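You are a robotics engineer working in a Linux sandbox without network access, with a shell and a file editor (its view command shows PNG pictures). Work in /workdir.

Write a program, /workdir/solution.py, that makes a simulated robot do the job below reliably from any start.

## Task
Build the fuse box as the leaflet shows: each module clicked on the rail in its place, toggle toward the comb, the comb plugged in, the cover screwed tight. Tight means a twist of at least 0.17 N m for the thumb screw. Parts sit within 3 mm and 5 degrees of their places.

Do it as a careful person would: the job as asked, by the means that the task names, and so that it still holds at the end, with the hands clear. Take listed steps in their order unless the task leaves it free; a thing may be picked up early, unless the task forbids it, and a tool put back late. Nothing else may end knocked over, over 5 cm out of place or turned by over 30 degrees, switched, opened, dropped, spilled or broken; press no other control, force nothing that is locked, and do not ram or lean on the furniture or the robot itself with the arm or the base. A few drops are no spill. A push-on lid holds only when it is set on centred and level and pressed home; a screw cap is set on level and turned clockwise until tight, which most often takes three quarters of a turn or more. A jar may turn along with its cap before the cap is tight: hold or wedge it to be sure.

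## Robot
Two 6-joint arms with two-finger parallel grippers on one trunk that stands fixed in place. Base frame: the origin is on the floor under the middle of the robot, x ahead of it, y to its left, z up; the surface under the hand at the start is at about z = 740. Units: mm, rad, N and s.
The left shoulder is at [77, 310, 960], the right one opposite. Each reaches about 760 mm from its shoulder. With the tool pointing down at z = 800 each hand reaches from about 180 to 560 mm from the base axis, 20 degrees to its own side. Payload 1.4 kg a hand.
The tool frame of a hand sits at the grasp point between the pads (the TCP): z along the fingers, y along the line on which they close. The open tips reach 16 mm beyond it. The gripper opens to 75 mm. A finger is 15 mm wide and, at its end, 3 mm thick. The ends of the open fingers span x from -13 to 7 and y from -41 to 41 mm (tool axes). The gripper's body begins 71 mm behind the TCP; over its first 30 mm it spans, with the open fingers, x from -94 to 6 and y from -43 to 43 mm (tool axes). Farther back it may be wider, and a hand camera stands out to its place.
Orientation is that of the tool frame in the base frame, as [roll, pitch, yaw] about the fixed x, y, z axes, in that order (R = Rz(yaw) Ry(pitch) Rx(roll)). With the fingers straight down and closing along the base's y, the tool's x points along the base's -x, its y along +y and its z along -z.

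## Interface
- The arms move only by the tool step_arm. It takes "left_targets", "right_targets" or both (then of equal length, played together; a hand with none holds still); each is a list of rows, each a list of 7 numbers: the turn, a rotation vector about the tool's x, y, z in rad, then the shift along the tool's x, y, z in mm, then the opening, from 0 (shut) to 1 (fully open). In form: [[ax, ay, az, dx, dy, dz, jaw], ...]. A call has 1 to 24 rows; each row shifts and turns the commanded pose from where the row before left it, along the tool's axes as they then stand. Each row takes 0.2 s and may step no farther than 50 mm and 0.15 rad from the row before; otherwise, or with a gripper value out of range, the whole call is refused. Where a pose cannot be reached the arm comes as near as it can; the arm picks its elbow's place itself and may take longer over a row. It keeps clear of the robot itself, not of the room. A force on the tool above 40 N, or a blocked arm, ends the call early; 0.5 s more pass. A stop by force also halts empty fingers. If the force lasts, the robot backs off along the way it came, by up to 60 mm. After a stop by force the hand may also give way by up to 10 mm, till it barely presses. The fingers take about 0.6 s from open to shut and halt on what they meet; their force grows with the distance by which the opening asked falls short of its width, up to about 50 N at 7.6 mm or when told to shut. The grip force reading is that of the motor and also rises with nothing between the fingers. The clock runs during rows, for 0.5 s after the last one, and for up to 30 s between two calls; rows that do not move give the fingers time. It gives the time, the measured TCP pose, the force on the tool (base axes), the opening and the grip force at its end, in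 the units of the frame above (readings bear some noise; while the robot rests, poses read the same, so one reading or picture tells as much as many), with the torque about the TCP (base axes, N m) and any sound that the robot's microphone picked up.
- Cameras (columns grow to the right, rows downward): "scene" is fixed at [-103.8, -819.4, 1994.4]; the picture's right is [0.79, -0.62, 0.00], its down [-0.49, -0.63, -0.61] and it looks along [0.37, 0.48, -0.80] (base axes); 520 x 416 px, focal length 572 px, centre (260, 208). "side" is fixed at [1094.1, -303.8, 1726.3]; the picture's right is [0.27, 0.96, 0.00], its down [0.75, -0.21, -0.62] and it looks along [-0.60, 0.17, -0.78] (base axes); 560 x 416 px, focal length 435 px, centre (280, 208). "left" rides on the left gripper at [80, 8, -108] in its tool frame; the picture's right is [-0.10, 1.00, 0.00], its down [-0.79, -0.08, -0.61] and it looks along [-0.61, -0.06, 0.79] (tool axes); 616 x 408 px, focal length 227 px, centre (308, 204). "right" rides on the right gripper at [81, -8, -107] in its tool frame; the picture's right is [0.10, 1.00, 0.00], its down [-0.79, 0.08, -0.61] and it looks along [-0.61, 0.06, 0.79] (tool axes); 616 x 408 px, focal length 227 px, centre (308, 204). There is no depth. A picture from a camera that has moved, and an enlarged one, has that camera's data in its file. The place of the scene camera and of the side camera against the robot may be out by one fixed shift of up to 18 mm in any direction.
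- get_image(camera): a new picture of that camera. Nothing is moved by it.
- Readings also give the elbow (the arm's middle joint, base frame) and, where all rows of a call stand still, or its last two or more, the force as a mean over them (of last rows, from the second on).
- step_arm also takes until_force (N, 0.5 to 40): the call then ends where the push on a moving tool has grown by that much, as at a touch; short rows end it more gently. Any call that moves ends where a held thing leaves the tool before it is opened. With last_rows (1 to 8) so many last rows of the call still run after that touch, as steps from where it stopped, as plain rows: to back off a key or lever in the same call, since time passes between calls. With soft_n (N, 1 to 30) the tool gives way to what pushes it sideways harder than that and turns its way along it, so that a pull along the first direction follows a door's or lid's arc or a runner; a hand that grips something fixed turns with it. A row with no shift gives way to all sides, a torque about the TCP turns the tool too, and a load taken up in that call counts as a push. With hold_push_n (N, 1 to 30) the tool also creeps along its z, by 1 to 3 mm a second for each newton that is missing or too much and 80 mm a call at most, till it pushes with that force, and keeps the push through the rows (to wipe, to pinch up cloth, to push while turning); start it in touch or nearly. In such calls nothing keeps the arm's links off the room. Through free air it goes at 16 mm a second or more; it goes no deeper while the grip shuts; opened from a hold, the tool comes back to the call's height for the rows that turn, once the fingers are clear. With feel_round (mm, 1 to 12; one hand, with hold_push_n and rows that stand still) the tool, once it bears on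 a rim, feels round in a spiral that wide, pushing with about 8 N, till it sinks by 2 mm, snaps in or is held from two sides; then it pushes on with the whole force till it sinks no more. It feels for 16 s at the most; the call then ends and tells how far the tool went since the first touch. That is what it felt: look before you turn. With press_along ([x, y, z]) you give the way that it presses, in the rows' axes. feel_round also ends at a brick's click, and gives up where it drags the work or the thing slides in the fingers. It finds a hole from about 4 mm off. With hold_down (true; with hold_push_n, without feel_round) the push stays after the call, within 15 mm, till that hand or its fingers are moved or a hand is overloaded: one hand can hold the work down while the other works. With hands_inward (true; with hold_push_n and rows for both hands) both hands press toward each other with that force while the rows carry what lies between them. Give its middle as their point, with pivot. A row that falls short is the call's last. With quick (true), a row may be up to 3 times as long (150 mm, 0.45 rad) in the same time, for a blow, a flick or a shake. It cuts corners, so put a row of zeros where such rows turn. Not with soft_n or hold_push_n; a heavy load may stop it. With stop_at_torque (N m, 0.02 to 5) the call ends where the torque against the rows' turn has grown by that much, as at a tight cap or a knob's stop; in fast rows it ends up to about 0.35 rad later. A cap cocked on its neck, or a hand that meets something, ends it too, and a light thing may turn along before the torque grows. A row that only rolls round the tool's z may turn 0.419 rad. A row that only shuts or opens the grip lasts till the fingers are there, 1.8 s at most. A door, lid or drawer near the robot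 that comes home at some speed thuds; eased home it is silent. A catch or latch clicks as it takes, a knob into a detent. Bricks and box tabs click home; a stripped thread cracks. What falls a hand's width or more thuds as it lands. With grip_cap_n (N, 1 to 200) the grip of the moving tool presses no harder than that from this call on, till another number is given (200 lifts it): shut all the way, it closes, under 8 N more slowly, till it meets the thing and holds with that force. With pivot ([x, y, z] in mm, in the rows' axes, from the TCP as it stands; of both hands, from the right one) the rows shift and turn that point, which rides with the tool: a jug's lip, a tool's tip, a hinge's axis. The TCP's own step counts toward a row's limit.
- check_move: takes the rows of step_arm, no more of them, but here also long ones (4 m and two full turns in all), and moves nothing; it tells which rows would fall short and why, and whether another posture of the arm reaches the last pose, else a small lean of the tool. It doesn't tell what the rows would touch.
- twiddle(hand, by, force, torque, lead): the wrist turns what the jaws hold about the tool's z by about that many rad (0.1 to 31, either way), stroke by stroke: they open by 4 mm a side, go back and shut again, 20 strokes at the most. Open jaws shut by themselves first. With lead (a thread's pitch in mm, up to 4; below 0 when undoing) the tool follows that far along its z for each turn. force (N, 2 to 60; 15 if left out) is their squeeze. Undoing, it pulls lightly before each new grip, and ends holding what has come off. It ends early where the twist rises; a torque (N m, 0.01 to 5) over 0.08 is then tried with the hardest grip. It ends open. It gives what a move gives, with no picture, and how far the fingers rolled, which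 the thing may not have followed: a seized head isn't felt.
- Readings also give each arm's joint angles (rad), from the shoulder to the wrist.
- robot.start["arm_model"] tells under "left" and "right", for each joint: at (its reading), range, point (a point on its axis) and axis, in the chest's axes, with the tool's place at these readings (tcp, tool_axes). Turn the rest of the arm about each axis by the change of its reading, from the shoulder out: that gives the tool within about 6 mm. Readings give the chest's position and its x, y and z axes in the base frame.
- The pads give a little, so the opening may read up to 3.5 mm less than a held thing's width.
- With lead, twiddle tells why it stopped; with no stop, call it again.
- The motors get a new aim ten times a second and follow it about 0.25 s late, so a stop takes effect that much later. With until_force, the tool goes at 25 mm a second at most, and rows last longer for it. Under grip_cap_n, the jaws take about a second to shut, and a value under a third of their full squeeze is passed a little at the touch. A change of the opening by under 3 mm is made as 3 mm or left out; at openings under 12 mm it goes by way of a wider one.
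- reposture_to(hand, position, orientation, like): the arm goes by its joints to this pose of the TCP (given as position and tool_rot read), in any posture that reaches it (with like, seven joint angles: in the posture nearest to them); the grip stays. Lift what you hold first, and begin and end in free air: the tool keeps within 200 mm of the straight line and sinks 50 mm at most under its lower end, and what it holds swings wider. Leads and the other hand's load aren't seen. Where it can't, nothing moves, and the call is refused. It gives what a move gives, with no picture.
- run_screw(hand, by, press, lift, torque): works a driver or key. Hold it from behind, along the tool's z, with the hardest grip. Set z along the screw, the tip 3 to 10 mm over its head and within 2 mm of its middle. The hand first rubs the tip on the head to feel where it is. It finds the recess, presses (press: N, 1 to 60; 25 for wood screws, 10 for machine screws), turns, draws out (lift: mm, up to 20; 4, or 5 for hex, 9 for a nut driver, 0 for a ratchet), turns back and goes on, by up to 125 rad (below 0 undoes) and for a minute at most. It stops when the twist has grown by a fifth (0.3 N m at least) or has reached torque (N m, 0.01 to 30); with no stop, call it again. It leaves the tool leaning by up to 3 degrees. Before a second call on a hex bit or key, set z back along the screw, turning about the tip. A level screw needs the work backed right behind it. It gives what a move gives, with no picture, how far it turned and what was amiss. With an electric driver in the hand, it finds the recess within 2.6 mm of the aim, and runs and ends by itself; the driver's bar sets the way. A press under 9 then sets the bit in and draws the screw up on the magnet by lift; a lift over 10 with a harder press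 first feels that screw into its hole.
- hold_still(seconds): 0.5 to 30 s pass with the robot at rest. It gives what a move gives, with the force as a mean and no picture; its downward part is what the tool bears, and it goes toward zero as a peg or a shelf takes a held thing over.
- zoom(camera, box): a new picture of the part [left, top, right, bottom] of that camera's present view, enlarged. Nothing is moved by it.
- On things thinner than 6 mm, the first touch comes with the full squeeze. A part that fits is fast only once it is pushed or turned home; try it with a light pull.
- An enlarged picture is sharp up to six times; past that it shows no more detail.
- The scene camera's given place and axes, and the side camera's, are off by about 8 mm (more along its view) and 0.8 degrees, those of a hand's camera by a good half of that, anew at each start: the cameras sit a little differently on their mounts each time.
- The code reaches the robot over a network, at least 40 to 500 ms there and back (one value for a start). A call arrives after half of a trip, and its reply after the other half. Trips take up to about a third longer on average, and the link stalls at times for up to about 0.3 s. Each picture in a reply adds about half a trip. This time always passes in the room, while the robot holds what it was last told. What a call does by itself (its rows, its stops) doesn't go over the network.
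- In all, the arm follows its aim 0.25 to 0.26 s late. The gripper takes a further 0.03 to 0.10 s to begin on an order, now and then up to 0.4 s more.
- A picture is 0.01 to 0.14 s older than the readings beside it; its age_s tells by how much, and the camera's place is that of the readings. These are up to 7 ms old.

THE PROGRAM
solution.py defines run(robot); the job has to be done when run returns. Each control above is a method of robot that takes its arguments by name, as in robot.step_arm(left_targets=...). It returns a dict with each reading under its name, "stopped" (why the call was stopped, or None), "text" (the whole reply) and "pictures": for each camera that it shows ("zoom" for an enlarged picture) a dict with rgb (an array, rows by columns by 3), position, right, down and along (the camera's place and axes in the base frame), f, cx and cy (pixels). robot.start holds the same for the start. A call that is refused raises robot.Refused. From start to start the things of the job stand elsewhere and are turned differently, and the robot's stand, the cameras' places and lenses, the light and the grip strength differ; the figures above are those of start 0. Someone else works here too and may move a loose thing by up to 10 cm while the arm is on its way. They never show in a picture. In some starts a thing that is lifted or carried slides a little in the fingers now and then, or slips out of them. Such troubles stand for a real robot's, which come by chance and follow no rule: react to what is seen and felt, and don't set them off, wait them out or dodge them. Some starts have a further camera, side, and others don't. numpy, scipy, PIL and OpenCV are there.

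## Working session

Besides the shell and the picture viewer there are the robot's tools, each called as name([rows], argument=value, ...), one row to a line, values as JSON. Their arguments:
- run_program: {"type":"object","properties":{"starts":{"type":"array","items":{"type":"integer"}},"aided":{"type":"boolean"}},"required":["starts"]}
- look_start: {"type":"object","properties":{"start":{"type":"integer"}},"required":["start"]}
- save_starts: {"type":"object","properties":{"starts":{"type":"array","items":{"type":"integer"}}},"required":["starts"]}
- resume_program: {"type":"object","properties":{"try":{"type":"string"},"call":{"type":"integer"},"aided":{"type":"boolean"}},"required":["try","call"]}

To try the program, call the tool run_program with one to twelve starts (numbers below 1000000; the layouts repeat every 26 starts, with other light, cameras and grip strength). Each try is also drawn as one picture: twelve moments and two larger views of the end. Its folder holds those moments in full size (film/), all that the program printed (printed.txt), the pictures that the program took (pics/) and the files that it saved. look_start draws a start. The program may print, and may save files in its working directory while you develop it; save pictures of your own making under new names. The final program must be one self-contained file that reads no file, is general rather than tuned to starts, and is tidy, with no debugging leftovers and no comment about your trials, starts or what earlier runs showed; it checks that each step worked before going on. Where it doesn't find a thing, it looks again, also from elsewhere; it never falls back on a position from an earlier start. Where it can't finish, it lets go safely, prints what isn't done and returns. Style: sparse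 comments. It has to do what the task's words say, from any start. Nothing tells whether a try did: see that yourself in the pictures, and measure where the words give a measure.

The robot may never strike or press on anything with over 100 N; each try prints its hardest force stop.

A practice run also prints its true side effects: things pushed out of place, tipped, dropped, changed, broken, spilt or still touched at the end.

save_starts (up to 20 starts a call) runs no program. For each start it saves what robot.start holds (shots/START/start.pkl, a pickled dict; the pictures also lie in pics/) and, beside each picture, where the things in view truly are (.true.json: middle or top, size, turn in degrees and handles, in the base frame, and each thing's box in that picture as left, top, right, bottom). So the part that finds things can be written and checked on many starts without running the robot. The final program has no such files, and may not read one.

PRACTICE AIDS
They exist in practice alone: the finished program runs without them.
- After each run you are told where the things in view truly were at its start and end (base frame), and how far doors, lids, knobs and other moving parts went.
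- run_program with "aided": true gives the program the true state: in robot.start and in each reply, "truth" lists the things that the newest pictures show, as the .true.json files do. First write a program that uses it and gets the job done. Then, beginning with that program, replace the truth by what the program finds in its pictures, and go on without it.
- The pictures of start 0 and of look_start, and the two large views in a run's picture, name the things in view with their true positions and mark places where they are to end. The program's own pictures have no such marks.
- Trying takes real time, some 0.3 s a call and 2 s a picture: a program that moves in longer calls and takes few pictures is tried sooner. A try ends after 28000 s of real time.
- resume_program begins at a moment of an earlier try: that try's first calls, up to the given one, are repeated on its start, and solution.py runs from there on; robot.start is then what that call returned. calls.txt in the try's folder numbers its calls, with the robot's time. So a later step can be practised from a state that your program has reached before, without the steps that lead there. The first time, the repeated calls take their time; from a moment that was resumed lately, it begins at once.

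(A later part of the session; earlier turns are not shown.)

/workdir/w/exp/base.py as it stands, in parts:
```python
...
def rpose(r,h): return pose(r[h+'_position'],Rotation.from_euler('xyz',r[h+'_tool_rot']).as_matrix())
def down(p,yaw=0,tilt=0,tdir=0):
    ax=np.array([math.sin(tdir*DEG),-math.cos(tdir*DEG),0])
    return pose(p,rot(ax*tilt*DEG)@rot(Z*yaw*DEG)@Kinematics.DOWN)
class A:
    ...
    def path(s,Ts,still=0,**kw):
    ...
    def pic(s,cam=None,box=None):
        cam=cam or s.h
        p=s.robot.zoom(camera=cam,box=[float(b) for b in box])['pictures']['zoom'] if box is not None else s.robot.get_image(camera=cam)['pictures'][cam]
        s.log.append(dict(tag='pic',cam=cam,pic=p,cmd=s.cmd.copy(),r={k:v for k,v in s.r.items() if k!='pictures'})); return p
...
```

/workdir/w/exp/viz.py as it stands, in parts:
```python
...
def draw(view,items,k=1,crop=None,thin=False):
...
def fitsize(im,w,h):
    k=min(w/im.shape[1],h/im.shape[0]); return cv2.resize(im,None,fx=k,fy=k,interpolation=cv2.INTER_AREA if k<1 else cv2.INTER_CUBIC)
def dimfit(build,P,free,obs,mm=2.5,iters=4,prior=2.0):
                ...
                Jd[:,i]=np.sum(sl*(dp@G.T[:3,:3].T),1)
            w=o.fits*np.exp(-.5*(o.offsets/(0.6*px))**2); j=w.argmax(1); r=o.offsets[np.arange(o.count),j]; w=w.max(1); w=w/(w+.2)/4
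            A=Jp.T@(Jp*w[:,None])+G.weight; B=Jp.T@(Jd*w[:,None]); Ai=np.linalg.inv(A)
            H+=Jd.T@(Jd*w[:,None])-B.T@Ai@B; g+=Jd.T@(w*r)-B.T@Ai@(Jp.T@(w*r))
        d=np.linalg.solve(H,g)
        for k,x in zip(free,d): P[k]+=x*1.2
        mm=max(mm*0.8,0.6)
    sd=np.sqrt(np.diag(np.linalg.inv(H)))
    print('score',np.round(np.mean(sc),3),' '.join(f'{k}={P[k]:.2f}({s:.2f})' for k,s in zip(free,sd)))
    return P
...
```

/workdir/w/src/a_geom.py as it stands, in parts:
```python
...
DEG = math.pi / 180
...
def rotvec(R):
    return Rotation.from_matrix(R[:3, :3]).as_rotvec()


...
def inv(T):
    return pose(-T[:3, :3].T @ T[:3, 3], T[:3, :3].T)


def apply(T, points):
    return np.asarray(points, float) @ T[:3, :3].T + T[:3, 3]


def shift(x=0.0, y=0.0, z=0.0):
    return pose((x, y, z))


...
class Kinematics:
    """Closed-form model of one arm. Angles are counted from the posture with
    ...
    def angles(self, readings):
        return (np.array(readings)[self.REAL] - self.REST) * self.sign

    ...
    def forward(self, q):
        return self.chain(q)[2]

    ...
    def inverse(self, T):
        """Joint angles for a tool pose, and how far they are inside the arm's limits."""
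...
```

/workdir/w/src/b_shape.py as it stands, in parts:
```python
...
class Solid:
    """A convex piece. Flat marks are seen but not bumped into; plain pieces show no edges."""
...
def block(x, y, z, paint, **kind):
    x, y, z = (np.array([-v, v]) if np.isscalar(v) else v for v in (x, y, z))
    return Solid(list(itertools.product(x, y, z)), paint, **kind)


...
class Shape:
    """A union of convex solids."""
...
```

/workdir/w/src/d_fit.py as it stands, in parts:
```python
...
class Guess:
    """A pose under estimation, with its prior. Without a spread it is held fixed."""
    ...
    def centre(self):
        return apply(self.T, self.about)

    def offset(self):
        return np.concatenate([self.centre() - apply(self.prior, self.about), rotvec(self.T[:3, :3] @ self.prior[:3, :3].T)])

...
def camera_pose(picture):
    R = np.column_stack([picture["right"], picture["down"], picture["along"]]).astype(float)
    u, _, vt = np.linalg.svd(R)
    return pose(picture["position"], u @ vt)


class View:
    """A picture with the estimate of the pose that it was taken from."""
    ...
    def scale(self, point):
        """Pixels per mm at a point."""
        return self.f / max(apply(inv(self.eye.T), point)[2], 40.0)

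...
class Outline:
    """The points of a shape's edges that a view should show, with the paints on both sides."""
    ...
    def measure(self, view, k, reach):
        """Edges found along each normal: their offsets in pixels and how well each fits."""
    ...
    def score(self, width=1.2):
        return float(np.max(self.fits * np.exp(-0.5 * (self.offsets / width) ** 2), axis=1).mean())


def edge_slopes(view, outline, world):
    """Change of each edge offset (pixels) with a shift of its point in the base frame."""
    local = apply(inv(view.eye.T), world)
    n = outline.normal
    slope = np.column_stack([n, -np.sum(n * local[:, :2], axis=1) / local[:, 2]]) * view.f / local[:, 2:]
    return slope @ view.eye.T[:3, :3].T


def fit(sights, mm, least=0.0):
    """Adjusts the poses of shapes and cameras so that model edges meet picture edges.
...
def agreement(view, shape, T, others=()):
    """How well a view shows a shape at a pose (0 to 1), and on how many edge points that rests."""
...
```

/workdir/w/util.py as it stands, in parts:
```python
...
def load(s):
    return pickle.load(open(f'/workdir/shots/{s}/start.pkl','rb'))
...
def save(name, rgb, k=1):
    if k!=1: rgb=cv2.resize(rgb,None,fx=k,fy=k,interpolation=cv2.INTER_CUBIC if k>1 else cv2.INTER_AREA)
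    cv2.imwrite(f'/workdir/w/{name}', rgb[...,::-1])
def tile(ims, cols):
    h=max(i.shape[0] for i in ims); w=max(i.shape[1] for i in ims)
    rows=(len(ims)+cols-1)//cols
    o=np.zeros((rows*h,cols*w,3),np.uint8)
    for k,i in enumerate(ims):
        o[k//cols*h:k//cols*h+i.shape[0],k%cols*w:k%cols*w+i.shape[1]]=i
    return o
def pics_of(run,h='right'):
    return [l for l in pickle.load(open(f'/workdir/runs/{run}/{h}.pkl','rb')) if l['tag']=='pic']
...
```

```bash
df -h /workdir | tail -1; du -sh /workdir/runs; cd /workdir; cat > solution.py <<'E'
import sys; sys.path.insert(0,'/workdir/w/exp')
from base import *
def both(robot,arms,Ts,jaw):
    q0=[a.k.inverse(a.cmd)[0] for a in arms];q1=[a.k.inverse(T)[0] for a,T in zip(arms,Ts)]
    N=int(max(np.abs(a-b).max() for a,b in zip(q0,q1))/0.06)+1;rows={}
    for a,u,v in zip(arms,q0,q1):
        rows[a.h]=[]
        for i in list(range(1,N+1))+[N]*3:
            T=a.k.forward(u+(v-u)*i/N);D=inv(a.cmd)@T;a.cmd=T;rows[a.h].append([float(x) for x in(*rotvec(D),*D[:3,3],jaw/75)])
    for i in range(0,N+3,24): r=robot.step_arm(left_targets=rows['left'][i:i+24],right_targets=rows['right'][i:i+24])
    for a in arms: a.r=r
def view(e,hd,r,z,tilt,yaw=0):
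    hd*=e;return down([60+r*math.cos(hd*DEG),e*300+r*math.sin(hd*DEG),z],hd+yaw*e,tilt,hd)
@saved
def run(robot):
    arms=[A(robot,'left'),A(robot,'right')]
    for k,v in enumerate([(-22,270,1080,0),(-30,430,1100,5),(15,420,1100,5),(22,270,1080,0)]):
        Ts=[view(e,*v) for e in(1,-1)]
        if k==0:
            for w in(75,45,15):
                both(robot,arms,[view(e,-10,270,950,-12) for e in(1,-1)],w)
                for a in arms: a.pic(box=[205.33,140,410.67,276]);a.log[-1]['kind']='finger'
        both(robot,arms,Ts,15)
        for a in arms:
            for y in(0,136):
                for x in(0,1,2): a.pic(box=[x*616/3,y,(x+1)*616/3,y+136]);a.log[-1]['kind']=k
E
OMP_NUM_THREADS=1 python -c "
import sys;sys.path[:0]=['/workdir/w/exp','/workdir/w']
from solution import *;from util import *
st=load(0);K=Kinematics(st['arm_model']['left'],np.array(st['chest position']))
for v in[(-10,270,950,-12),(-22,270,1080,0),(-30,430,1100,5),(15,420,1100,5),(22,270,1080,0)]:print(K.inverse(view(1,*v)))"
```

```text
/dev/vda        252G  2.1G   80G   3% /
544M	/workdir/runs
(array([-0.175,  0.359,  0.005, -0.154, -0.   ,  0.   ]), np.float64(0.11946009846626748))
(array([-0.384,  0.246, -0.433,  0.187, -0.   ,  0.   ]), np.float64(-0.2215325033407629))
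(array([-0.524,  0.846, -1.331,  0.397,  0.   ,  0.   ]), np.float64(-0.5168551679638))
(array([ 0.261,  0.834, -1.331,  0.409,  0.   ,  0.   ]), np.float64(-0.45390398112039726))
(array([ 0.383,  0.246, -0.432,  0.186, -0.   ,  0.001]), np.float64(-0.22134753098475923))
```

```bash
cd /workdir; sed -i 's/\[(-22,270,1080,0),(-30,430,1100,5),(15,420,1100,5),(22,270,1080,0)\]/[(-22,290,1035,2),(-30,460,1010,6),(15,460,1010,6),(22,290,1035,2)]/; s/view(e,-10,270,950,-12)/view(e,-10,270,950,-8)/' solution.py
OMP_NUM_THREADS=1 python -c "
import sys;sys.path[:0]=['/workdir/w/exp','/workdir/w']
from solution import *;from util import *
st=load(0);K=Kinematics(st['arm_model']['left'],np.array(st['chest position']))
for v in[(-22,290,1035,2),(-30,460,1010,6)]:print(K.inverse(view(1,*v)))"
```

```text
(array([-0.384,  0.232, -0.231, -0.035,  0.   ,  0.   ]), np.float64(0.0004479535667718526))
(array([-0.524,  1.001, -1.331,  0.225,  0.   ,  0.   ]), np.float64(-0.2595829550811122))
```

run_program(starts=[0,1,3,4,5,8,13,17,25])

```text
start 0: the program ran to its end; ended at 23 s after 61 calls; force stops 0; side effects: none; picture: runs/010_start0/film.png
truly, at the start (base frame, mm): fuse box middle [613.0, -129.0, 785.0], turned -88.0 degrees; neutral bar middle [628.0, 413.0, 754.0], turned -138.0 degrees; earth bar middle [695.0, 91.0, 754.0], turned -92.0 degrees; busbar comb middle [425.0, -260.0, 756.0], turned -73.0 degrees; fuse box cover middle [596.0, -546.0, 785.0], turned -93.0 degrees; earth leakage module middle [581.0, 152.0, 766.0], turned -97.0 degrees; rail breaker middle [405.0, 229.0, 792.0], turned -97.0 degrees; rail breaker middle [422.0, 372.0, 792.0], turned -97.0 degrees; rail breaker middle [527.0, 263.0, 792.0], turned -97.0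 degrees; rail breaker middle [521.0, 215.0, 792.0], turned -97.0 degrees; rail breaker middle [417.0, 324.0, 792.0], turned -97.0 degrees; rail breaker middle [411.0, 277.0, 792.0], turned -97.0 degrees; thumb screw middle [383.0, -149.0, 755.0], turned -94.0 degrees; thumb screw middle [314.0, -272.0, 755.0], turned 6.0 degrees; cover board middle [516.0, -450.0, 754.0], turned -93.0 degrees; breaker board middle [508.0, 289.0, 749.0], turned -97.0 degrees
truly, at the end (base frame, mm): fuse box middle [613.0, -129.0, 785.0], turned -88.0 degrees; neutral bar middle [628.0, 413.0, 754.0], turned -138.0 degrees; earth bar middle [695.0, 91.0, 754.0], turned -92.0 degrees; busbar comb middle [425.0, -260.0, 756.0], turned -73.0 degrees; fuse box cover middle [596.0, -546.0, 785.0], turned -93.0 degrees; earth leakage module middle [581.0, 152.0, 766.0], turned -97.0 degrees; rail breaker middle [405.0, 229.0, 792.0], turned -97.0 degrees; rail breaker middle [422.0, 372.0, 792.0], turned -97.0 degrees; rail breaker middle [527.0, 263.0, 792.0], turned -97.0 degrees; rail breaker middle [521.0, 215.0, 792.0], turned -97.0 degrees; rail breaker middle [417.0, 324.0, 792.0], turned -97.0 degrees; rail breaker middle [411.0, 277.0, 792.0], turned -97.0 degrees; thumb screw middle [383.0, -149.0, 755.0], turned -94.0 degrees; thumb screw middle [314.0, -272.0, 755.0], turned 6.0 degrees; breaker board middle [508.0, 289.0, 749.0], turned -97.0 degrees; cover board middle [516.0, -450.0, 754.0], turned -93.0 degrees

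start 1: the program ran to its end; ended at 22 s after 61 calls; force stops 0; side effects: none; picture: runs/010_start1/film.png
truly, at the start (base frame, mm): fuse box middle [620.0, -70.0, 785.0], turned -90.0 degrees; neutral bar middle [513.0, 180.0, 754.0], turned -103.0 degrees; earth bar middle [580.0, 442.0, 766.0], turned 1.0 degrees; busbar comb middle [306.0, -181.0, 749.0], turned -165.0 degrees; fuse box cover middle [508.0, -553.0, 785.0], turned -17.0 degrees; earth leakage module middle [653.0, 149.0, 758.0], turned -60.0 degrees; rail breaker middle [425.0, 270.0, 792.0], turned -89.0 degrees; rail breaker middle [423.0, 414.0, 792.0], turned -89.0 degrees; rail breaker middle [541.0, 320.0, 792.0], turned -89.0 degrees; rail breaker middle [542.0, 272.0, 792.0], turned -89.0 degrees; rail breaker middle [424.0, 366.0, 792.0], turned -89.0 degrees; rail breaker middle [424.0, 318.0, 792.0], turned -89.0 degrees; thumb screw middle [402.0, -140.0, 755.0], turned 80.0 degrees; thumb screw middle [453.0, -92.0, 755.0], turned -96.0 degrees; breaker board middle [519.0, 344.0, 749.0], turned -89.0 degrees; cover board middle [493.0, -415.0, 754.0], turned -95.0 degrees
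truly, at the end (base frame, mm): fuse box middle [620.0, -70.0, 785.0], turned -90.0 degrees; neutral bar middle [513.0, 180.0, 754.0], turned -103.0 degrees; earth bar middle [580.0, 442.0, 766.0], turned 1.0 degrees; busbar comb middle [306.0, -181.0, 749.0], turned -165.0 degrees; fuse box cover middle [508.0, -553.0, 785.0], turned -17.0 degrees; earth leakage module middle [653.0, 149.0, 758.0], turned -60.0 degrees; rail breaker middle [425.0, 270.0, 792.0], turned -89.0 degrees; rail breaker middle [423.0, 414.0, 792.0], turned -89.0 degrees; rail breaker middle [541.0, 320.0, 792.0], turned -89.0 degrees; rail breaker middle [542.0, 272.0, 792.0], turned -89.0 degrees; rail breaker middle [424.0, 366.0, 792.0], turned -89.0 degrees; rail breaker middle [424.0, 318.0, 792.0], turned -89.0 degrees; thumb screw middle [402.0, -140.0, 755.0], turned 80.0 degrees; thumb screw middle [453.0, -92.0, 755.0], turned -96.0 degrees; cover board middle [493.0, -415.0, 754.0], turned -95.0 degrees; breaker board middle [519.0, 344.0, 749.0], turned -89.0 degrees

start 3: the program ran to its end; ended at 33 s after 61 calls; force stops 0; side effects: none; picture: runs/010_start3/film.png
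truly, at the start (base frame, mm): fuse box middle [608.0, -64.0, 785.0], turned -88.0 degrees; neutral bar middle [326.0, 227.0, 754.0], turned 124.0 degrees; earth bar middle [627.0, 299.0, 766.0], turned 125.0 degrees; busbar comb middle [363.0, -96.0, 749.0], turned 104.0 degrees; fuse box cover middle [528.0, -491.0, 787.0], turned -10.0 degrees; earth leakage module middle [737.0, 347.0, 758.0], turned 11.0 degrees; rail breaker middle [420.0, 261.0, 792.0], turned -89.0 degrees; rail breaker middle [417.0, 405.0, 792.0], turned -89.0 degrees; rail breaker middle [536.0, 310.0, 792.0], turned -89.0 degrees; rail breaker middle [537.0, 262.0, 792.0], turned -89.0 degrees; rail breaker middle [418.0, 357.0, 792.0], turned -89.0 degrees; rail breaker middle [419.0, 309.0, 792.0], turned -89.0 degrees; thumb screw middle [384.0, -212.0, 755.0], turned -28.0 degrees; thumb screw middle [463.0, -227.0, 755.0], turned -55.0 degrees; breaker board middle [513.0, 334.0, 749.0], turned -89.0 degrees; cover board middle [515.0, -413.0, 754.0], turned -99.0 degrees
truly, at the end (base frame, mm): fuse box middle [608.0, -64.0, 785.0], turned -88.0 degrees; neutral bar middle [326.0, 227.0, 754.0], turned 124.0 degrees; earth bar middle [627.0, 299.0, 766.0], turned 125.0 degrees; busbar comb middle [363.0, -96.0, 749.0], turned 104.0 degrees; fuse box cover middle [528.0, -491.0, 787.0], turned -10.0 degrees; earth leakage module middle [737.0, 347.0, 758.0], turned 11.0 degrees; rail breaker middle [420.0, 261.0, 792.0], turned -89.0 degrees; rail breaker middle [417.0, 405.0, 792.0], turned -89.0 degrees; rail breaker middle [536.0, 310.0, 792.0], turned -89.0 degrees; rail breaker middle [537.0, 262.0, 792.0], turned -89.0 degrees; rail breaker middle [418.0, 357.0,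 792.0], turned -89.0 degrees; rail breaker middle [419.0, 309.0, 792.0], turned -89.0 degrees; thumb screw middle [384.0, -212.0, 755.0], turned -28.0 degrees; thumb screw middle [463.0, -227.0, 755.0], turned -55.0 degrees; breaker board middle [513.0, 334.0, 749.0], turned -89.0 degrees; cover board middle [515.0, -413.0, 754.0], turned -99.0 degrees

start 4: the program ran to its end; ended at 40 s after 61 calls; force stops 0; side effects: none; picture: runs/010_start4/film.png
truly, at the start (base frame, mm): fuse box middle [670.0, -120.0, 785.0], turned -90.0 degrees; neutral bar middle [742.0, 405.0, 754.0], turned -76.0 degrees; earth bar middle [615.0, 123.0, 754.0], turned -57.0 degrees; busbar comb middle [462.0, -179.0, 749.0], turned 84.0 degrees; fuse box cover middle [560.0, -567.0, 788.0], turned -176.0 degrees; earth leakage module middle [497.0, 48.0, 758.0], turned -128.0 degrees; rail breaker middle [459.0, 220.0, 792.0], turned -89.0 degrees; rail breaker middle [458.0, 364.0, 792.0], turned -89.0 degrees; rail breaker middle [576.0, 269.0, 792.0], turned -89.0 degrees; rail breaker middle [576.0, 221.0, 792.0], turned -89.0 degrees; rail breaker middle [458.0, 316.0, 792.0], turned -89.0 degrees; rail breaker middle [459.0, 268.0, 792.0], turned -89.0 degrees; thumb screw middle [387.0, -103.0, 755.0], turned 95.0 degrees; thumb screw middle [387.0, -213.0, 755.0], turned 146.0 degrees; cover board middle [548.0, -464.0, 754.0], turned -79.0 degrees; breaker board middle [554.0, 293.0, 749.0], turned -89.0 degrees
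truly, at the end (base frame, mm): fuse box middle [670.0, -120.0, 785.0], turned -90.0 degrees; neutral bar middle [742.0, 405.0, 754.0], turned -76.0 degrees; earth bar middle [615.0, 123.0, 754.0], turned -57.0 degrees; busbar comb middle [462.0, -179.0, 749.0], turned 84.0 degrees; fuse box cover middle [560.0, -567.0, 788.0], turned -176.0 degrees; earth leakage module middle [497.0, 48.0, 758.0], turned -128.0 degrees; rail breaker middle [459.0, 220.0, 792.0], turned -89.0 degrees; rail breaker middle [458.0, 364.0, 792.0], turned -89.0 degrees; rail breaker middle [576.0, 269.0, 792.0], turned -89.0 degrees; rail breaker middle [576.0, 221.0, 792.0], turned -89.0 degrees; rail breaker middle [458.0, 316.0, 792.0], turned -89.0 degrees; rail breaker middle [459.0, 268.0, 792.0], turned -89.0 degrees; thumb screw middle [387.0, -103.0, 755.0], turned 95.0 degrees; thumb screw middle [387.0, -213.0, 755.0], turned 146.0 degrees; breaker board middle [554.0, 293.0, 749.0], turned -89.0 degrees; cover board middle [548.0, -464.0, 754.0], turned -79.0 degrees

start 5: the program ran to its end; ended at 19 s after 61 calls; force stops 0; side effects: none; picture: runs/010_start5/film.png
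truly, at the start (base frame, mm): fuse box middle [595.0, -43.0, 785.0], turned -92.0 degrees; neutral bar middle [621.0, 475.0, 746.0], turned -58.0 degrees; earth bar middle [455.0, 478.0, 746.0], turned 34.0 degrees; busbar comb middle [289.0, -112.0, 749.0], turned -101.0 degrees; fuse box cover middle [475.0, -472.0, 788.0], turned 67.0 degrees; earth leakage module middle [714.0, 340.0, 758.0], turned 156.0 degrees; rail breaker middle [424.0, 271.0, 792.0], turned -93.0 degrees; rail breaker middle [431.0, 415.0, 792.0], turned -93.0 degrees; rail breaker middle [543.0, 313.0, 792.0], turned -93.0 degrees; rail breaker middle [541.0, 265.0, 792.0], turned -93.0 degrees; rail breaker middle [429.0, 367.0, 792.0], turned -93.0 degrees; rail breaker middle [427.0, 319.0, 792.0], turned -93.0 degrees; thumb screw middle [362.0, -249.0, 755.0], turned -161.0 degrees; thumb screw middle [433.0, -234.0, 755.0], turned -152.0 degrees; breaker board middle [523.0, 338.0, 749.0], turned -93.0 degrees; cover board middle [515.0, -393.0, 754.0], turned -94.0 degrees
truly, at the end (base frame, mm): fuse box middle [595.0, -43.0, 785.0], turned -92.0 degrees; neutral bar middle [621.0, 475.0, 746.0], turned -58.0 degrees; earth bar middle [455.0, 478.0, 746.0], turned 34.0 degrees; busbar comb middle [289.0, -112.0, 749.0], turned -101.0 degrees; fuse box cover middle [475.0, -472.0, 788.0], turned 67.0 degrees; earth leakage module middle [714.0, 340.0, 758.0], turned 156.0 degrees; rail breaker middle [424.0, 271.0, 792.0], turned -93.0 degrees; rail breaker middle [431.0, 415.0, 792.0], turned -93.0 degrees; rail breaker middle [543.0, 313.0, 792.0], turned -93.0 degrees; rail breaker middle [541.0, 265.0, 792.0], turned -93.0 degrees; rail breaker middle [429.0, 367.0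, 792.0], turned -93.0 degrees; rail breaker middle [427.0, 319.0, 792.0], turned -93.0 degrees; thumb screw middle [362.0, -249.0, 755.0], turned -161.0 degrees; thumb screw middle [433.0, -234.0, 755.0], turned -152.0 degrees; breaker board middle [523.0, 338.0, 749.0], turned -93.0 degrees; cover board middle [515.0, -393.0, 754.0], turned -94.0 degrees

start 8: the program ran to its end; ended at 54 s after 61 calls; force stops 0; side effects: none; picture: runs/010_start8/film.png
truly, at the start (base frame, mm): fuse box middle [670.0, -20.0, 785.0], turned -90.0 degrees; neutral bar middle [426.0, 189.0, 754.0], turned -177.0 degrees; earth bar middle [487.0, 533.0, 754.0], turned 130.0 degrees; busbar comb middle [411.0, -102.0, 749.0], turned -26.0 degrees; fuse box cover middle [584.0, -405.0, 788.0], turned -7.0 degrees; earth leakage module middle [587.0, 196.0, 758.0], turned -132.0 degrees; rail breaker middle [455.0, 324.0, 792.0], turned -90.0 degrees; rail breaker middle [456.0, 468.0, 792.0], turned -90.0 degrees; rail breaker middle [572.0, 371.0, 792.0], turned -90.0 degrees; rail breaker middle [572.0, 323.0, 792.0], turned -90.0 degrees; rail breaker middle [455.0, 420.0, 792.0], turned -90.0 degrees; rail breaker middle [455.0, 372.0, 792.0], turned -90.0 degrees; thumb screw middle [488.0, 27.0, 755.0], turned 144.0 degrees; thumb screw middle [715.0, -300.0, 767.0], turned 91.0 degrees; breaker board middle [550.0, 396.0, 749.0], turned -90.0 degrees; cover board middle [590.0, -361.0, 754.0], turned -97.0 degrees
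truly, at the end (base frame, mm): fuse box middle [670.0, -20.0, 785.0], turned -90.0 degrees; neutral bar middle [426.0, 189.0, 754.0], turned -177.0 degrees; earth bar middle [487.0, 533.0, 754.0], turned 130.0 degrees; busbar comb middle [411.0, -102.0, 749.0], turned -26.0 degrees; fuse box cover middle [584.0, -405.0, 788.0], turned -7.0 degrees; earth leakage module middle [587.0, 196.0, 758.0], turned -132.0 degrees; rail breaker middle [455.0, 324.0, 792.0], turned -90.0 degrees; rail breaker middle [456.0, 468.0, 792.0], turned -90.0 degrees; rail breaker middle [572.0, 371.0, 792.0], turned -90.0 degrees; rail breaker middle [572.0, 323.0, 792.0], turned -90.0 degrees; rail breaker middle [455.0, 420.0, 792.0], turned -90.0 degrees; rail breaker middle [455.0, 372.0, 792.0], turned -90.0 degrees; thumb screw middle [488.0, 27.0, 755.0], turned 144.0 degrees; thumb screw middle [715.0, -300.0, 767.0], turned 91.0 degrees; breaker board middle [550.0, 396.0, 749.0], turned -90.0 degrees; cover board middle [590.0, -361.0, 754.0], turned -97.0 degrees

start 13: the program ran to its end; ended at 48 s after 61 calls; force stops 0; side effects: none; picture: runs/010_start13/film.png
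truly, at the start (base frame, mm): fuse box middle [595.0, -119.0, 785.0], turned -95.0 degrees; neutral bar middle [464.0, 429.0, 754.0], turned -134.0 degrees; earth bar middle [532.0, 151.0, 754.0], turned 26.0 degrees; busbar comb middle [358.0, -260.0, 749.0], turned -46.0 degrees; fuse box cover middle [618.0, -564.0, 785.0], turned 93.0 degrees; earth leakage module middle [689.0, 367.0, 766.0], turned 0.0 degrees; rail breaker middle [425.0, 208.0, 792.0], turned -90.0 degrees; rail breaker middle [425.0, 352.0, 792.0], turned -90.0 degrees; rail breaker middle [542.0, 256.0, 792.0], turned -90.0 degrees; rail breaker middle [542.0, 208.0, 792.0], turned -90.0 degrees; rail breaker middle [425.0, 304.0, 792.0], turned -90.0 degrees; rail breaker middle [425.0, 256.0, 792.0], turned -90.0 degrees; thumb screw middle [746.0, -350.0, 755.0], turned -153.0 degrees; thumb screw middle [425.0, -507.0, 767.0], turned -111.0 degrees; breaker board middle [520.0, 280.0, 749.0], turned -90.0 degrees; cover board middle [533.0, -471.0, 754.0], turned -82.0 degrees
truly, at the end (base frame, mm): fuse box middle [595.0, -119.0, 785.0], turned -95.0 degrees; neutral bar middle [464.0, 429.0, 754.0], turned -134.0 degrees; earth bar middle [532.0, 151.0, 754.0], turned 26.0 degrees; busbar comb middle [358.0, -260.0, 749.0], turned -46.0 degrees; fuse box cover middle [618.0, -564.0, 785.0], turned 93.0 degrees; earth leakage module middle [689.0, 367.0, 766.0], turned 0.0 degrees; rail breaker middle [425.0, 208.0, 792.0], turned -90.0 degrees; rail breaker middle [425.0, 352.0, 792.0], turned -90.0 degrees; rail breaker middle [542.0, 256.0, 792.0], turned -90.0 degrees; rail breaker middle [542.0, 208.0, 792.0], turned -90.0 degrees; rail breaker middle [425.0, 304.0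, 792.0], turned -90.0 degrees; rail breaker middle [425.0, 256.0, 792.0], turned -90.0 degrees; thumb screw middle [746.0, -350.0, 755.0], turned -153.0 degrees; thumb screw middle [425.0, -507.0, 767.0], turned -111.0 degrees; breaker board middle [520.0, 280.0, 749.0], turned -90.0 degrees; cover board middle [533.0, -471.0, 754.0], turned -82.0 degrees

start 17: the program ran to its end; ended at 20 s after 61 calls; force stops 0; side effects: none; picture: runs/010_start17/film.png
truly, at the start (base frame, mm): fuse box middle [667.0, -94.0, 785.0], turned -90.0 degrees; neutral bar middle [678.0, 235.0, 766.0], turned -48.0 degrees; earth bar middle [706.0, 338.0, 763.0], turned -177.0 degrees; busbar comb middle [386.0, -184.0, 749.0], turned -101.0 degrees; fuse box cover middle [523.0, -568.0, 786.0], turned 26.0 degrees; earth leakage module middle [518.0, 56.0, 758.0], turned -34.0 degrees; rail breaker middle [480.0, 200.0, 792.0], turned -75.0 degrees; rail breaker middle [444.0, 339.0, 792.0], turned -75.0 degrees; rail breaker middle [581.0, 276.0, 792.0], turned -75.0 degrees; rail breaker middle [594.0, 229.0, 792.0], turned -75.0 degrees; rail breaker middle [456.0, 293.0, 792.0], turned -75.0 degrees; rail breaker middle [468.0, 246.0, 792.0], turned -75.0 degrees; thumb screw middle [461.0, -275.0, 755.0], turned 92.0 degrees; thumb screw middle [539.0, -249.0, 755.0], turned -56.0 degrees; breaker board middle [554.0, 294.0, 749.0], turned -75.0 degrees
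truly, at the end (base frame, mm): fuse box middle [667.0, -94.0, 785.0], turned -90.0 degrees; neutral bar middle [678.0, 235.0, 766.0], turned -48.0 degrees; earth bar middle [706.0, 338.0, 763.0], turned -177.0 degrees; busbar comb middle [386.0, -184.0, 749.0], turned -101.0 degrees; fuse box cover middle [523.0, -568.0, 786.0], turned 26.0 degrees; earth leakage module middle [518.0, 56.0, 758.0], turned -34.0 degrees; rail breaker middle [480.0, 200.0, 792.0], turned -75.0 degrees; rail breaker middle [444.0, 339.0, 792.0], turned -75.0 degrees; rail breaker middle [581.0, 276.0, 792.0], turned -75.0 degrees; rail breaker middle [594.0, 229.0, 792.0], turned -75.0 degrees; rail breaker middle [456.0, 293.0, 792.0], turned -75.0 degrees; rail breaker middle [468.0, 246.0, 792.0], turned -75.0 degrees; thumb screw middle [461.0, -275.0, 755.0], turned 92.0 degrees; thumb screw middle [539.0, -249.0, 755.0], turned -56.0 degrees; breaker board middle [554.0, 294.0, 749.0], turned -75.0 degrees; cover board middle [590.0, -465.0, 754.0], turned -87.0 degrees

start 25: the program ran to its end; ended at 51 s after 61 calls; force stops 0; side effects: none; picture: runs/010_start25/film.png
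truly, at the start (base frame, mm): fuse box middle [670.0, -70.0, 785.0], turned -90.0 degrees; neutral bar middle [476.0, 135.0, 754.0], turned 166.0 degrees; earth bar middle [676.0, 168.0, 754.0], turned -99.0 degrees; busbar comb middle [476.0, -182.0, 749.0], turned -163.0 degrees; fuse box cover middle [630.0, -458.0, 788.0], turned -176.0 degrees; earth leakage module middle [359.0, 239.0, 758.0], turned 71.0 degrees; rail breaker middle [482.0, 274.0, 792.0], turned -90.0 degrees; rail breaker middle [482.0, 418.0, 792.0], turned -90.0 degrees; rail breaker middle [599.0, 323.0, 792.0], turned -90.0 degrees; rail breaker middle [599.0, 275.0, 792.0], turned -90.0 degrees; rail breaker middle [482.0, 370.0, 792.0], turned -90.0 degrees; rail breaker middle [482.0, 322.0, 792.0], turned -90.0 degrees; thumb screw middle [474.0, -59.0, 755.0], turned 133.0 degrees; thumb screw middle [502.0, -302.0, 764.0], turned 155.0 degrees; cover board middle [596.0, -411.0, 754.0], turned -87.0 degrees; breaker board middle [577.0, 347.0, 749.0], turned -90.0 degrees
truly, at the end (base frame, mm): fuse box middle [670.0, -70.0, 785.0], turned -90.0 degrees; neutral bar middle [476.0, 135.0, 754.0], turned 166.0 degrees; earth bar middle [676.0, 168.0, 754.0], turned -99.0 degrees; busbar comb middle [476.0, -182.0, 749.0], turned -163.0 degrees; fuse box cover middle [630.0, -458.0, 788.0], turned -176.0 degrees; earth leakage module middle [359.0, 239.0, 758.0], turned 71.0 degrees; rail breaker middle [482.0, 274.0, 792.0], turned -90.0 degrees; rail breaker middle [482.0, 418.0, 792.0], turned -90.0 degrees; rail breaker middle [599.0, 323.0, 792.0], turned -90.0 degrees; rail breaker middle [599.0, 275.0, 792.0], turned -90.0 degrees; rail breaker middle [482.0, 370.0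, 792.0], turned -90.0 degrees; rail breaker middle [482.0, 322.0, 792.0], turned -90.0 degrees; thumb screw middle [474.0, -59.0, 755.0], turned 133.0 degrees; thumb screw middle [502.0, -302.0, 764.0], turned 155.0 degrees; breaker board middle [577.0, 347.0, 749.0], turned -90.0 degrees; cover board middle [596.0, -411.0, 754.0], turned -87.0 degrees
```

```bash
cd /workdir/w/exp; cat >> viz.py <<'E'
def groupfit(P,free,groups,mm=2.,iters=4,prior=2.,anchor=None):
    """groups: list of (guess,[(view,build,others)])"""
    for it in range(iters):
        sh={}
        def shp(b,k=None):
            if (b,k) not in sh: sh[b,k]=b(P if k is None else {**P,k:P[k]+0.01})
            return sh[b,k]
        H=np.eye(len(free))/prior**2; g=np.zeros(len(free)); sc=[]
        for G,obs in groups:
            fit([(v,shp(b),G,oth) for v,b,oth in obs],1.5)
            A=G.weight.copy();B=np.zeros((6,len(free)));ga=-G.weight@G.offset()
            for v,b,oth in obs:
                S=shp(b);o=Outline(v,S,G.T,oth,most=500)
                if o.count<10: continue
                px=max(2,mm*v.scale(apply(G.T,S.middle))); o.measure(v,0,int(px)+1); sc.append(o.score())
                W=apply(G.T,o.points); sl=edge_slopes(v,o,W)
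                Jp=np.hstack([sl,np.cross(W-G.centre(),sl)]); Jd=np.zeros((o.count,len(free)))
                for i,k in enumerate(free):
                    S2=shp(b,k); c1=np.vstack([s.corners for s in S.solids]); c2=np.vstack([s.corners for s in S2.solids])
                    if 'idx' not in S.__dict__:
                        off=np.cumsum([0]+[len(s.corners) for s in S.solids])
                        S.idx=np.array([[off[n]+np.abs(s.corners-e[j]).sum(1).argmin() for j in (0,1)] for n,s in enumerate(S.solids) for e in s.edges])
                    dc=(c2-c1)/0.01; ii=S.idx[o.edge]; dp=dc[ii[:,0]]*(1-o.share[:,None])+dc[ii[:,1]]*o.share[:,None]
                    Jd[:,i]=np.sum(sl*(dp@G.T[:3,:3].T),1)
                w=o.fits*np.exp(-.5*(o.offsets/(0.6*px))**2); j=w.argmax(1); r=o.offsets[np.arange(o.count),j]; w=w.max(1); w=w/(w+.2)/4
                A+=Jp.T@(Jp*w[:,None]);B+=Jp.T@(Jd*w[:,None]);H+=Jd.T@(Jd*w[:,None]);g+=Jd.T@(w*r);ga+=Jp.T@(w*r)
            Ai=np.linalg.inv(A);H-=B.T@Ai@B;g-=B.T@Ai@ga
        d=np.linalg.solve(H,g)
        for k,x in zip(free,d): P[k]+=x
        mm=max(mm*0.8,0.5)
    sd=np.sqrt(np.diag(np.linalg.inv(H)))
    print('score',np.round(np.mean(sc),3),' '.join(f'{k}={P[k]:.2f}({s:.2f})' for k,s in zip(free,sd)))
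E
cat > m_fing.py <<'E'
from viz import *
P=dict(z0=16,f0=5.5,b0=-4.5,i0=-.3,o0=1.5, z1=14,f1=6.5,b1=-7,i1=-.3,o1=2.8, z2=-6,f2=6.5,b2=-25,i2=0,o2=6, z3=-45,f3=6.5,b3=-60,i3=2,o3=21.5)
def mkb(w):
    def build(P):
        lv=[[(P[a+str(k)],P[b+str(k)]+w/2,P['z'+str(k)]) for a in'fb' for b in'io'] for k in range(4)]
        return Shape([Solid(np.array(lv[k]+lv[k+1])*[1,e,1],'black') for k in range(3) for e in(-1,1)])
    return build
BODY=Shape([block((-94,12),70,(-190,-42),'black')])
groups=[]
for s in(0,1,3,4,5,8,13,17,25):
    for h in('left','right'):
        obs=[]
        for l in pics_of(f'010_start{s}',h)[:3]:
            M=inv(rpose(l['r'],h))@camera_pose(l['pic']);obs.append((View(l['pic'],Guess(M)),mkb(l['r'][h+'_grip_width']),[(BODY,np.eye(4),0)]))
        G=Guess(np.eye(4),4,.45,M[:3,3]);best=[]
        for d in itertools.product((-4,0,4),(0,),(-4,0,4)):
            G=Guess(np.eye(4),4,.45,M[:3,3]);G.T=shift(*d);S=[(v,b(P),G,o) for v,b,o in obs];fit(S,8);best.append((sum(agreement(v,sh,G.T,o)[0] for v,sh,_,o in S)/3,G))
        print(np.round(sorted(b[0] for b in best)[::4],2),end='');groups.append((max(best,key=lambda b:b[0])[1],obs))
print([l['r'][h+'_grip_width'] for l in pics_of(f'010_start{s}',h)[:3]])
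for it in range(3):
    groupfit(P,[k for k in P if k not in('z0','z3','z1','f1')],groups,mm=1.5,iters=4,prior=1.5)
    off=np.array([G.offset() for G,_ in groups]);print(off.mean(0),off.std(0))
for G,obs in groups:
    o=[]
    for v,b,oth in obs: g=Guess(G.T,4,.01,G.about);fit([(v,b(P),g,oth)],1);o+=list(g.offset()[:3])
    print(G.offset()[:3],np.round(o,1))
save('a.png',tile([fitsize(draw(v,[(b(P),G.T,oth)],2,20),620,420) for G,obs in groups[:4:3] for v,b,oth in obs[::2]],2))
E
OMP_NUM_THREADS=1 python m_fing.py
```

```text
[0.21 0.22 0.22][0.17 0.17 0.17][0.24 0.24 0.25][0.51 0.51 0.51][0.13 0.13 0.13][0.13 0.13 0.13][0.13 0.13 0.14][0.27 0.27 0.27][0.29 0.29 0.3 ][0.26 0.26 0.26][0.41 0.41 0.41][0.44 0.45 0.45][0.4 0.4 0.4][0.36 0.37 0.37][0.38 0.38 0.39][0.39 0.39 0.39][0.42 0.42 0.42][0.39 0.39 0.4 ][74.9, 45.1, 15.0]
score 0.369 f0=5.16(0.08) b0=-2.99(1.02) i0=0.45(0.03) o0=3.34(0.11) b1=-5.46(0.14) i1=-0.07(0.01) o1=2.90(0.03) z2=-11.48(0.12) f2=6.87(0.08) b2=-28.05(0.18) i2=0.50(0.01) o2=6.97(0.03) f3=6.03(0.12) b3=-56.82(1.49) i3=3.18(0.03) o3=21.47(0.06)
[ 0.679 -0.343  1.055  0.002  0.003  0.001] [5.043 3.012 4.766 0.003 0.002 0.004]
score 0.389 f0=3.88(1.39) b0=-2.80(1.47) i0=0.64(0.06) o0=3.05(1.50) b1=-5.22(0.14) i1=-0.05(0.01) o1=2.87(0.03) z2=-12.99(0.12) f2=6.92(0.08) b2=-29.72(0.21) i2=0.62(0.02) o2=7.37(0.03) f3=6.40(0.12) b3=-56.40(1.50) i3=3.01(0.03) o3=21.16(0.06)
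[ 0.745 -0.344  1.86   0.002 -0.     0.001] [4.987 3.047 4.789 0.004 0.002 0.004]
score 0.389 f0=3.97(1.44) b0=-2.99(1.48) i0=0.66(0.06) o0=2.90(1.50) b1=-5.17(0.14) i1=-0.04(0.01) o1=2.86(0.03) z2=-13.36(0.12) f2=6.88(0.08) b2=-30.33(0.21) i2=0.68(0.02) o2=7.51(0.03) f3=6.54(0.12) b3=-56.36(1.50) i3=2.93(0.03) o3=21.04(0.06)
[ 0.755 -0.352  1.987  0.002 -0.001  0.001] [4.985 3.061 4.793 0.004 0.002 0.005]
[-3.172  4.469 -1.464] [ 0.  -0.1  0.3 -0.   0.  -0.1  0.5  0.1 -1. ]
[ 3.185 -0.685  8.012] [-0.1  0.  -0.   0.2 -0.  -0.3  0.1 -0.  -0. ]
[-4.709  2.407  3.908] [ 0.  -0.1 -0.1  0.  -0.1 -0.1  0.3  0.2 -0.5]
[-1.566 -2.684 -0.933] [ 0.  -0.1 -0.1  0.   0.1 -0.3  0.4 -0.  -0.5]
[ 5.582  4.299 -0.071] [-0.  -0.  -0.2  0.   0.  -0.1  0.2  0.  -0.4]
[ 1.081 -5.47   3.571] [ 0.  -0.  -0.1  0.   0.  -0.1  0.1  0.  -0.2]
[-9.337 -6.358 12.655] [-0.1  0.1 -0.1 -0.1 -0.2  0.1 -0.5 -0.   1. ]
[ 2.574 -0.924 -3.215] [ 0.1  0.  -0.2 -0.1 -0.   0.2 -0.1 -0.   0.2]
[ 6.367  5.312 -0.432] [-0.1 -0.  -0.   0.2 -0.  -0.4 -0.   0.1  0. ]
[ 6.952  0.524 -5.066] [-0.1 -0.1  0.1  0.2 -0.  -0.2 -0.4  0.2  0.3]
[0.452 0.614 0.41 ] [ 0.   0.  -0.1  0.   0.1 -0.1  0.3 -0.1 -0.4]
[4.376 0.473 2.227] [ 0.1  0.  -0.1  0.  -0.  -0.1 -0.3  0.   0.6]
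[-5.295 -0.781  7.89 ] [ 0.  -0.  -0.1  0.1  0.  -0.1 -0.6 -0.1  1. ]
[ 8.33  -2.182 -5.992] [ 0.  -0.  -0.2 -0.1  0.2  0.  -0.1 -0.1  0.3]
[ 3.74  -0.76  -1.787] [ 0.  -0.  -0.   0.1 -0.  -0.5  0.8  0.2 -1.2]
[-7.049 -0.305  4.818] [-0.1  0.  -0.3  0.2 -0.  -0.3  1.  -0.1 -1.5]
[-1.712 -3.451  5.982] [ 0.1  0.  -0.2 -0.1 -0.   0.3 -0.4 -0.1  0.8]
[ 3.786 -0.828  5.251] [ 0.1 -0.1 -0.3 -0.2 -0.1  0.2  0.5  0.2 -0.3]
```

View /workdir/w/a.png

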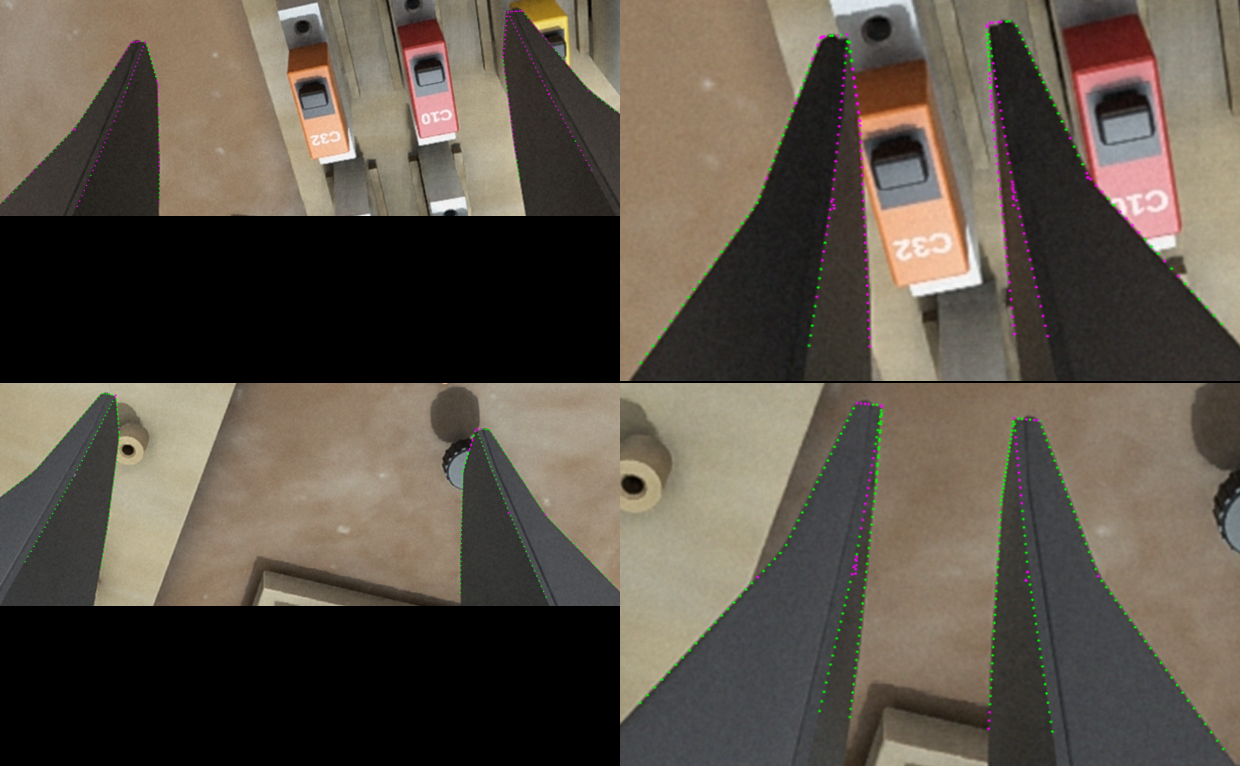

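```bash
cd /workdir/w/exp; cat > an7.py <<'E'
from viz import *
st=load(10);K=Kinematics(st['arm_model']['right'],np.array(st['chest position']))
L=[l for l in pickle.load(open('/workdir/runs/009_start10/right.pkl','rb')) if l['tag']=='pic']
M=[inv(rpose(l['r'],'right'))@camera_pose(l['pic']) for l in L]
print(L[0]['pic']['position'],L[0]['pic']['right'],L[0]['r']['right_tool_rot'],L[0]['r']['right_position'],L[0]['pic'].keys())
print('mount scatter',np.std([m[:3,3] for m in M],0),np.std([rotvec(m[:3,:3]@M[0][:3,:3].T)*1e3 for m in M],0))
a=np.array([K.inverse(rpose(l['r'],'right'))[0] for l in L]);b=np.array([K.angles(l['r']['right_joint angles']) for l in L]);c=np.array([K.inverse(camera_pose(l['pic'])@inv(M[0]))[0] for l in L])
print((a-b).mean(0)*1e3,(a-b).std(0)*1e3,(a-c).std(0)*1e3)
print(np.round(np.diff(a[:52],axis=0)*1e3,1)[[0,1,2,9,10,27,28,29,45,46,47]])
for s in(0,1,3,8):
    for h in('left','right'):
        st=load(s);m=inv(rpose(st,h))@camera_pose(st['pictures'][h]);print(m[:3,3],rotvec(m),st['pictures'][h]['f'],st['chest position'])
for run in('005_start2','005_start21'):
    L=[l for l in pickle.load(open(f'/workdir/runs/{run}/right.pkl','rb')) if l['tag'] not in('pic','repo')]
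    qc=np.array([K.inverse(l['cmd'])[0] for l in L]);q=np.array([K.inverse(rpose(l['r'],'right'))[0] for l in L]);d=np.diff(qc,axis=0);lag=(qc-q)[1:]*1e3
    for sg in(1,-1): print(run,sg,[f"{lag[d[:,j]*sg>.08,j].mean():.0f}+-{lag[d[:,j]*sg>.08,j].std():.0f}" for j in range(6)])
E
OMP_NUM_THREADS=1 python an7.py
```

```text
[ 437.9 -147.1  955.5] [-0.866  0.429 -0.256] [-2.901, 0.346, -2.044] [503.3, -56.6, 882.2] dict_keys(['position', 'right', 'down', 'along', 'f', 'cx', 'cy', 'age_s', 'rgb'])
mount scatter [0.26  0.205 0.256] [0.914 1.297 0.966]
[-0.362  0.659 -2.066  1.33   0.231  0.259] [0.68  1.051 1.562 1.227 1.035 0.742] [0.504 1.179 2.001 1.909 0.924 0.924]
[[-0.4  1.1 -3.8 -0.9  0.6  1.6]
 [ 0.7 -1.1  1.4 -2.9 -1.1 -1.1]
 [ 2.2  0.2 -1.4 -9.   1.1  0.7]
 [ 0.5  1.2 -1.   1.1 -2.9 -1.7]
 [-2.  -0.6  1.4 -0.9  0.9  1.8]
 [-0.2 -0.7  1.  -2.1  0.9 -0.2]
 [ 1.9  0.7 -1.2  0.4  0.4  1. ]
 [ 1.9  0.4 -2.3  1.8  0.4  1. ]
 [-1.2  0.4 -0.   0.1  1.4  1.1]
 [-0.1 -0.9  1.8 -1.4 -0.8  0.1]
 [-0.9  0.6 -0.9  2.1 -1.9 -1.4]]
[  79.944    8.673 -106.572] [-0.496 -0.548  1.603] 226.7 [-0.1, 0.2, 959.9]
[  80.937   -8.988 -107.39 ] [-0.533 -0.484  1.416] 226.7 [-0.1, 0.2, 959.9]
[  79.089    8.664 -106.728] [-0.494 -0.548  1.602] 226.7 [0.1, -0.0, 960.0]
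[  80.751   -7.909 -107.741] [-0.53  -0.485  1.414] 226.7 [0.1, -0.0, 960.0]
[  80.521    8.431 -106.756] [-0.496 -0.548  1.6  ] 226.7 [-0.2, 0.0, 960.2]
[  79.369   -8.96  -107.962] [-0.533 -0.485  1.413] 226.7 [-0.2, 0.0, 960.2]
[  80.864    7.243 -106.832] [-0.496 -0.546  1.601] 226.7 [0.0, -0.1, 959.9]
[  78.568   -7.822 -107.964] [-0.532 -0.483  1.415] 226.7 [0.0, -0.1, 959.9]
005_start2 1 ['4+-1', '27+-4', '17+-7', '16+-5', '19+-4', '11+-2']
005_start2 -1 ['-5+-1', '-33+-4', '-21+-7', '-21+-5', '-14+-4', '-12+-3']
005_start21 1 ['6+-1', '24+-5', '18+-5', '10+-6', '18+-3', '13+-2']
005_start21 -1 ['-6+-1', '-32+-3', '-17+-11', '-17+-6', '-16+-4', '-12+-1']
```

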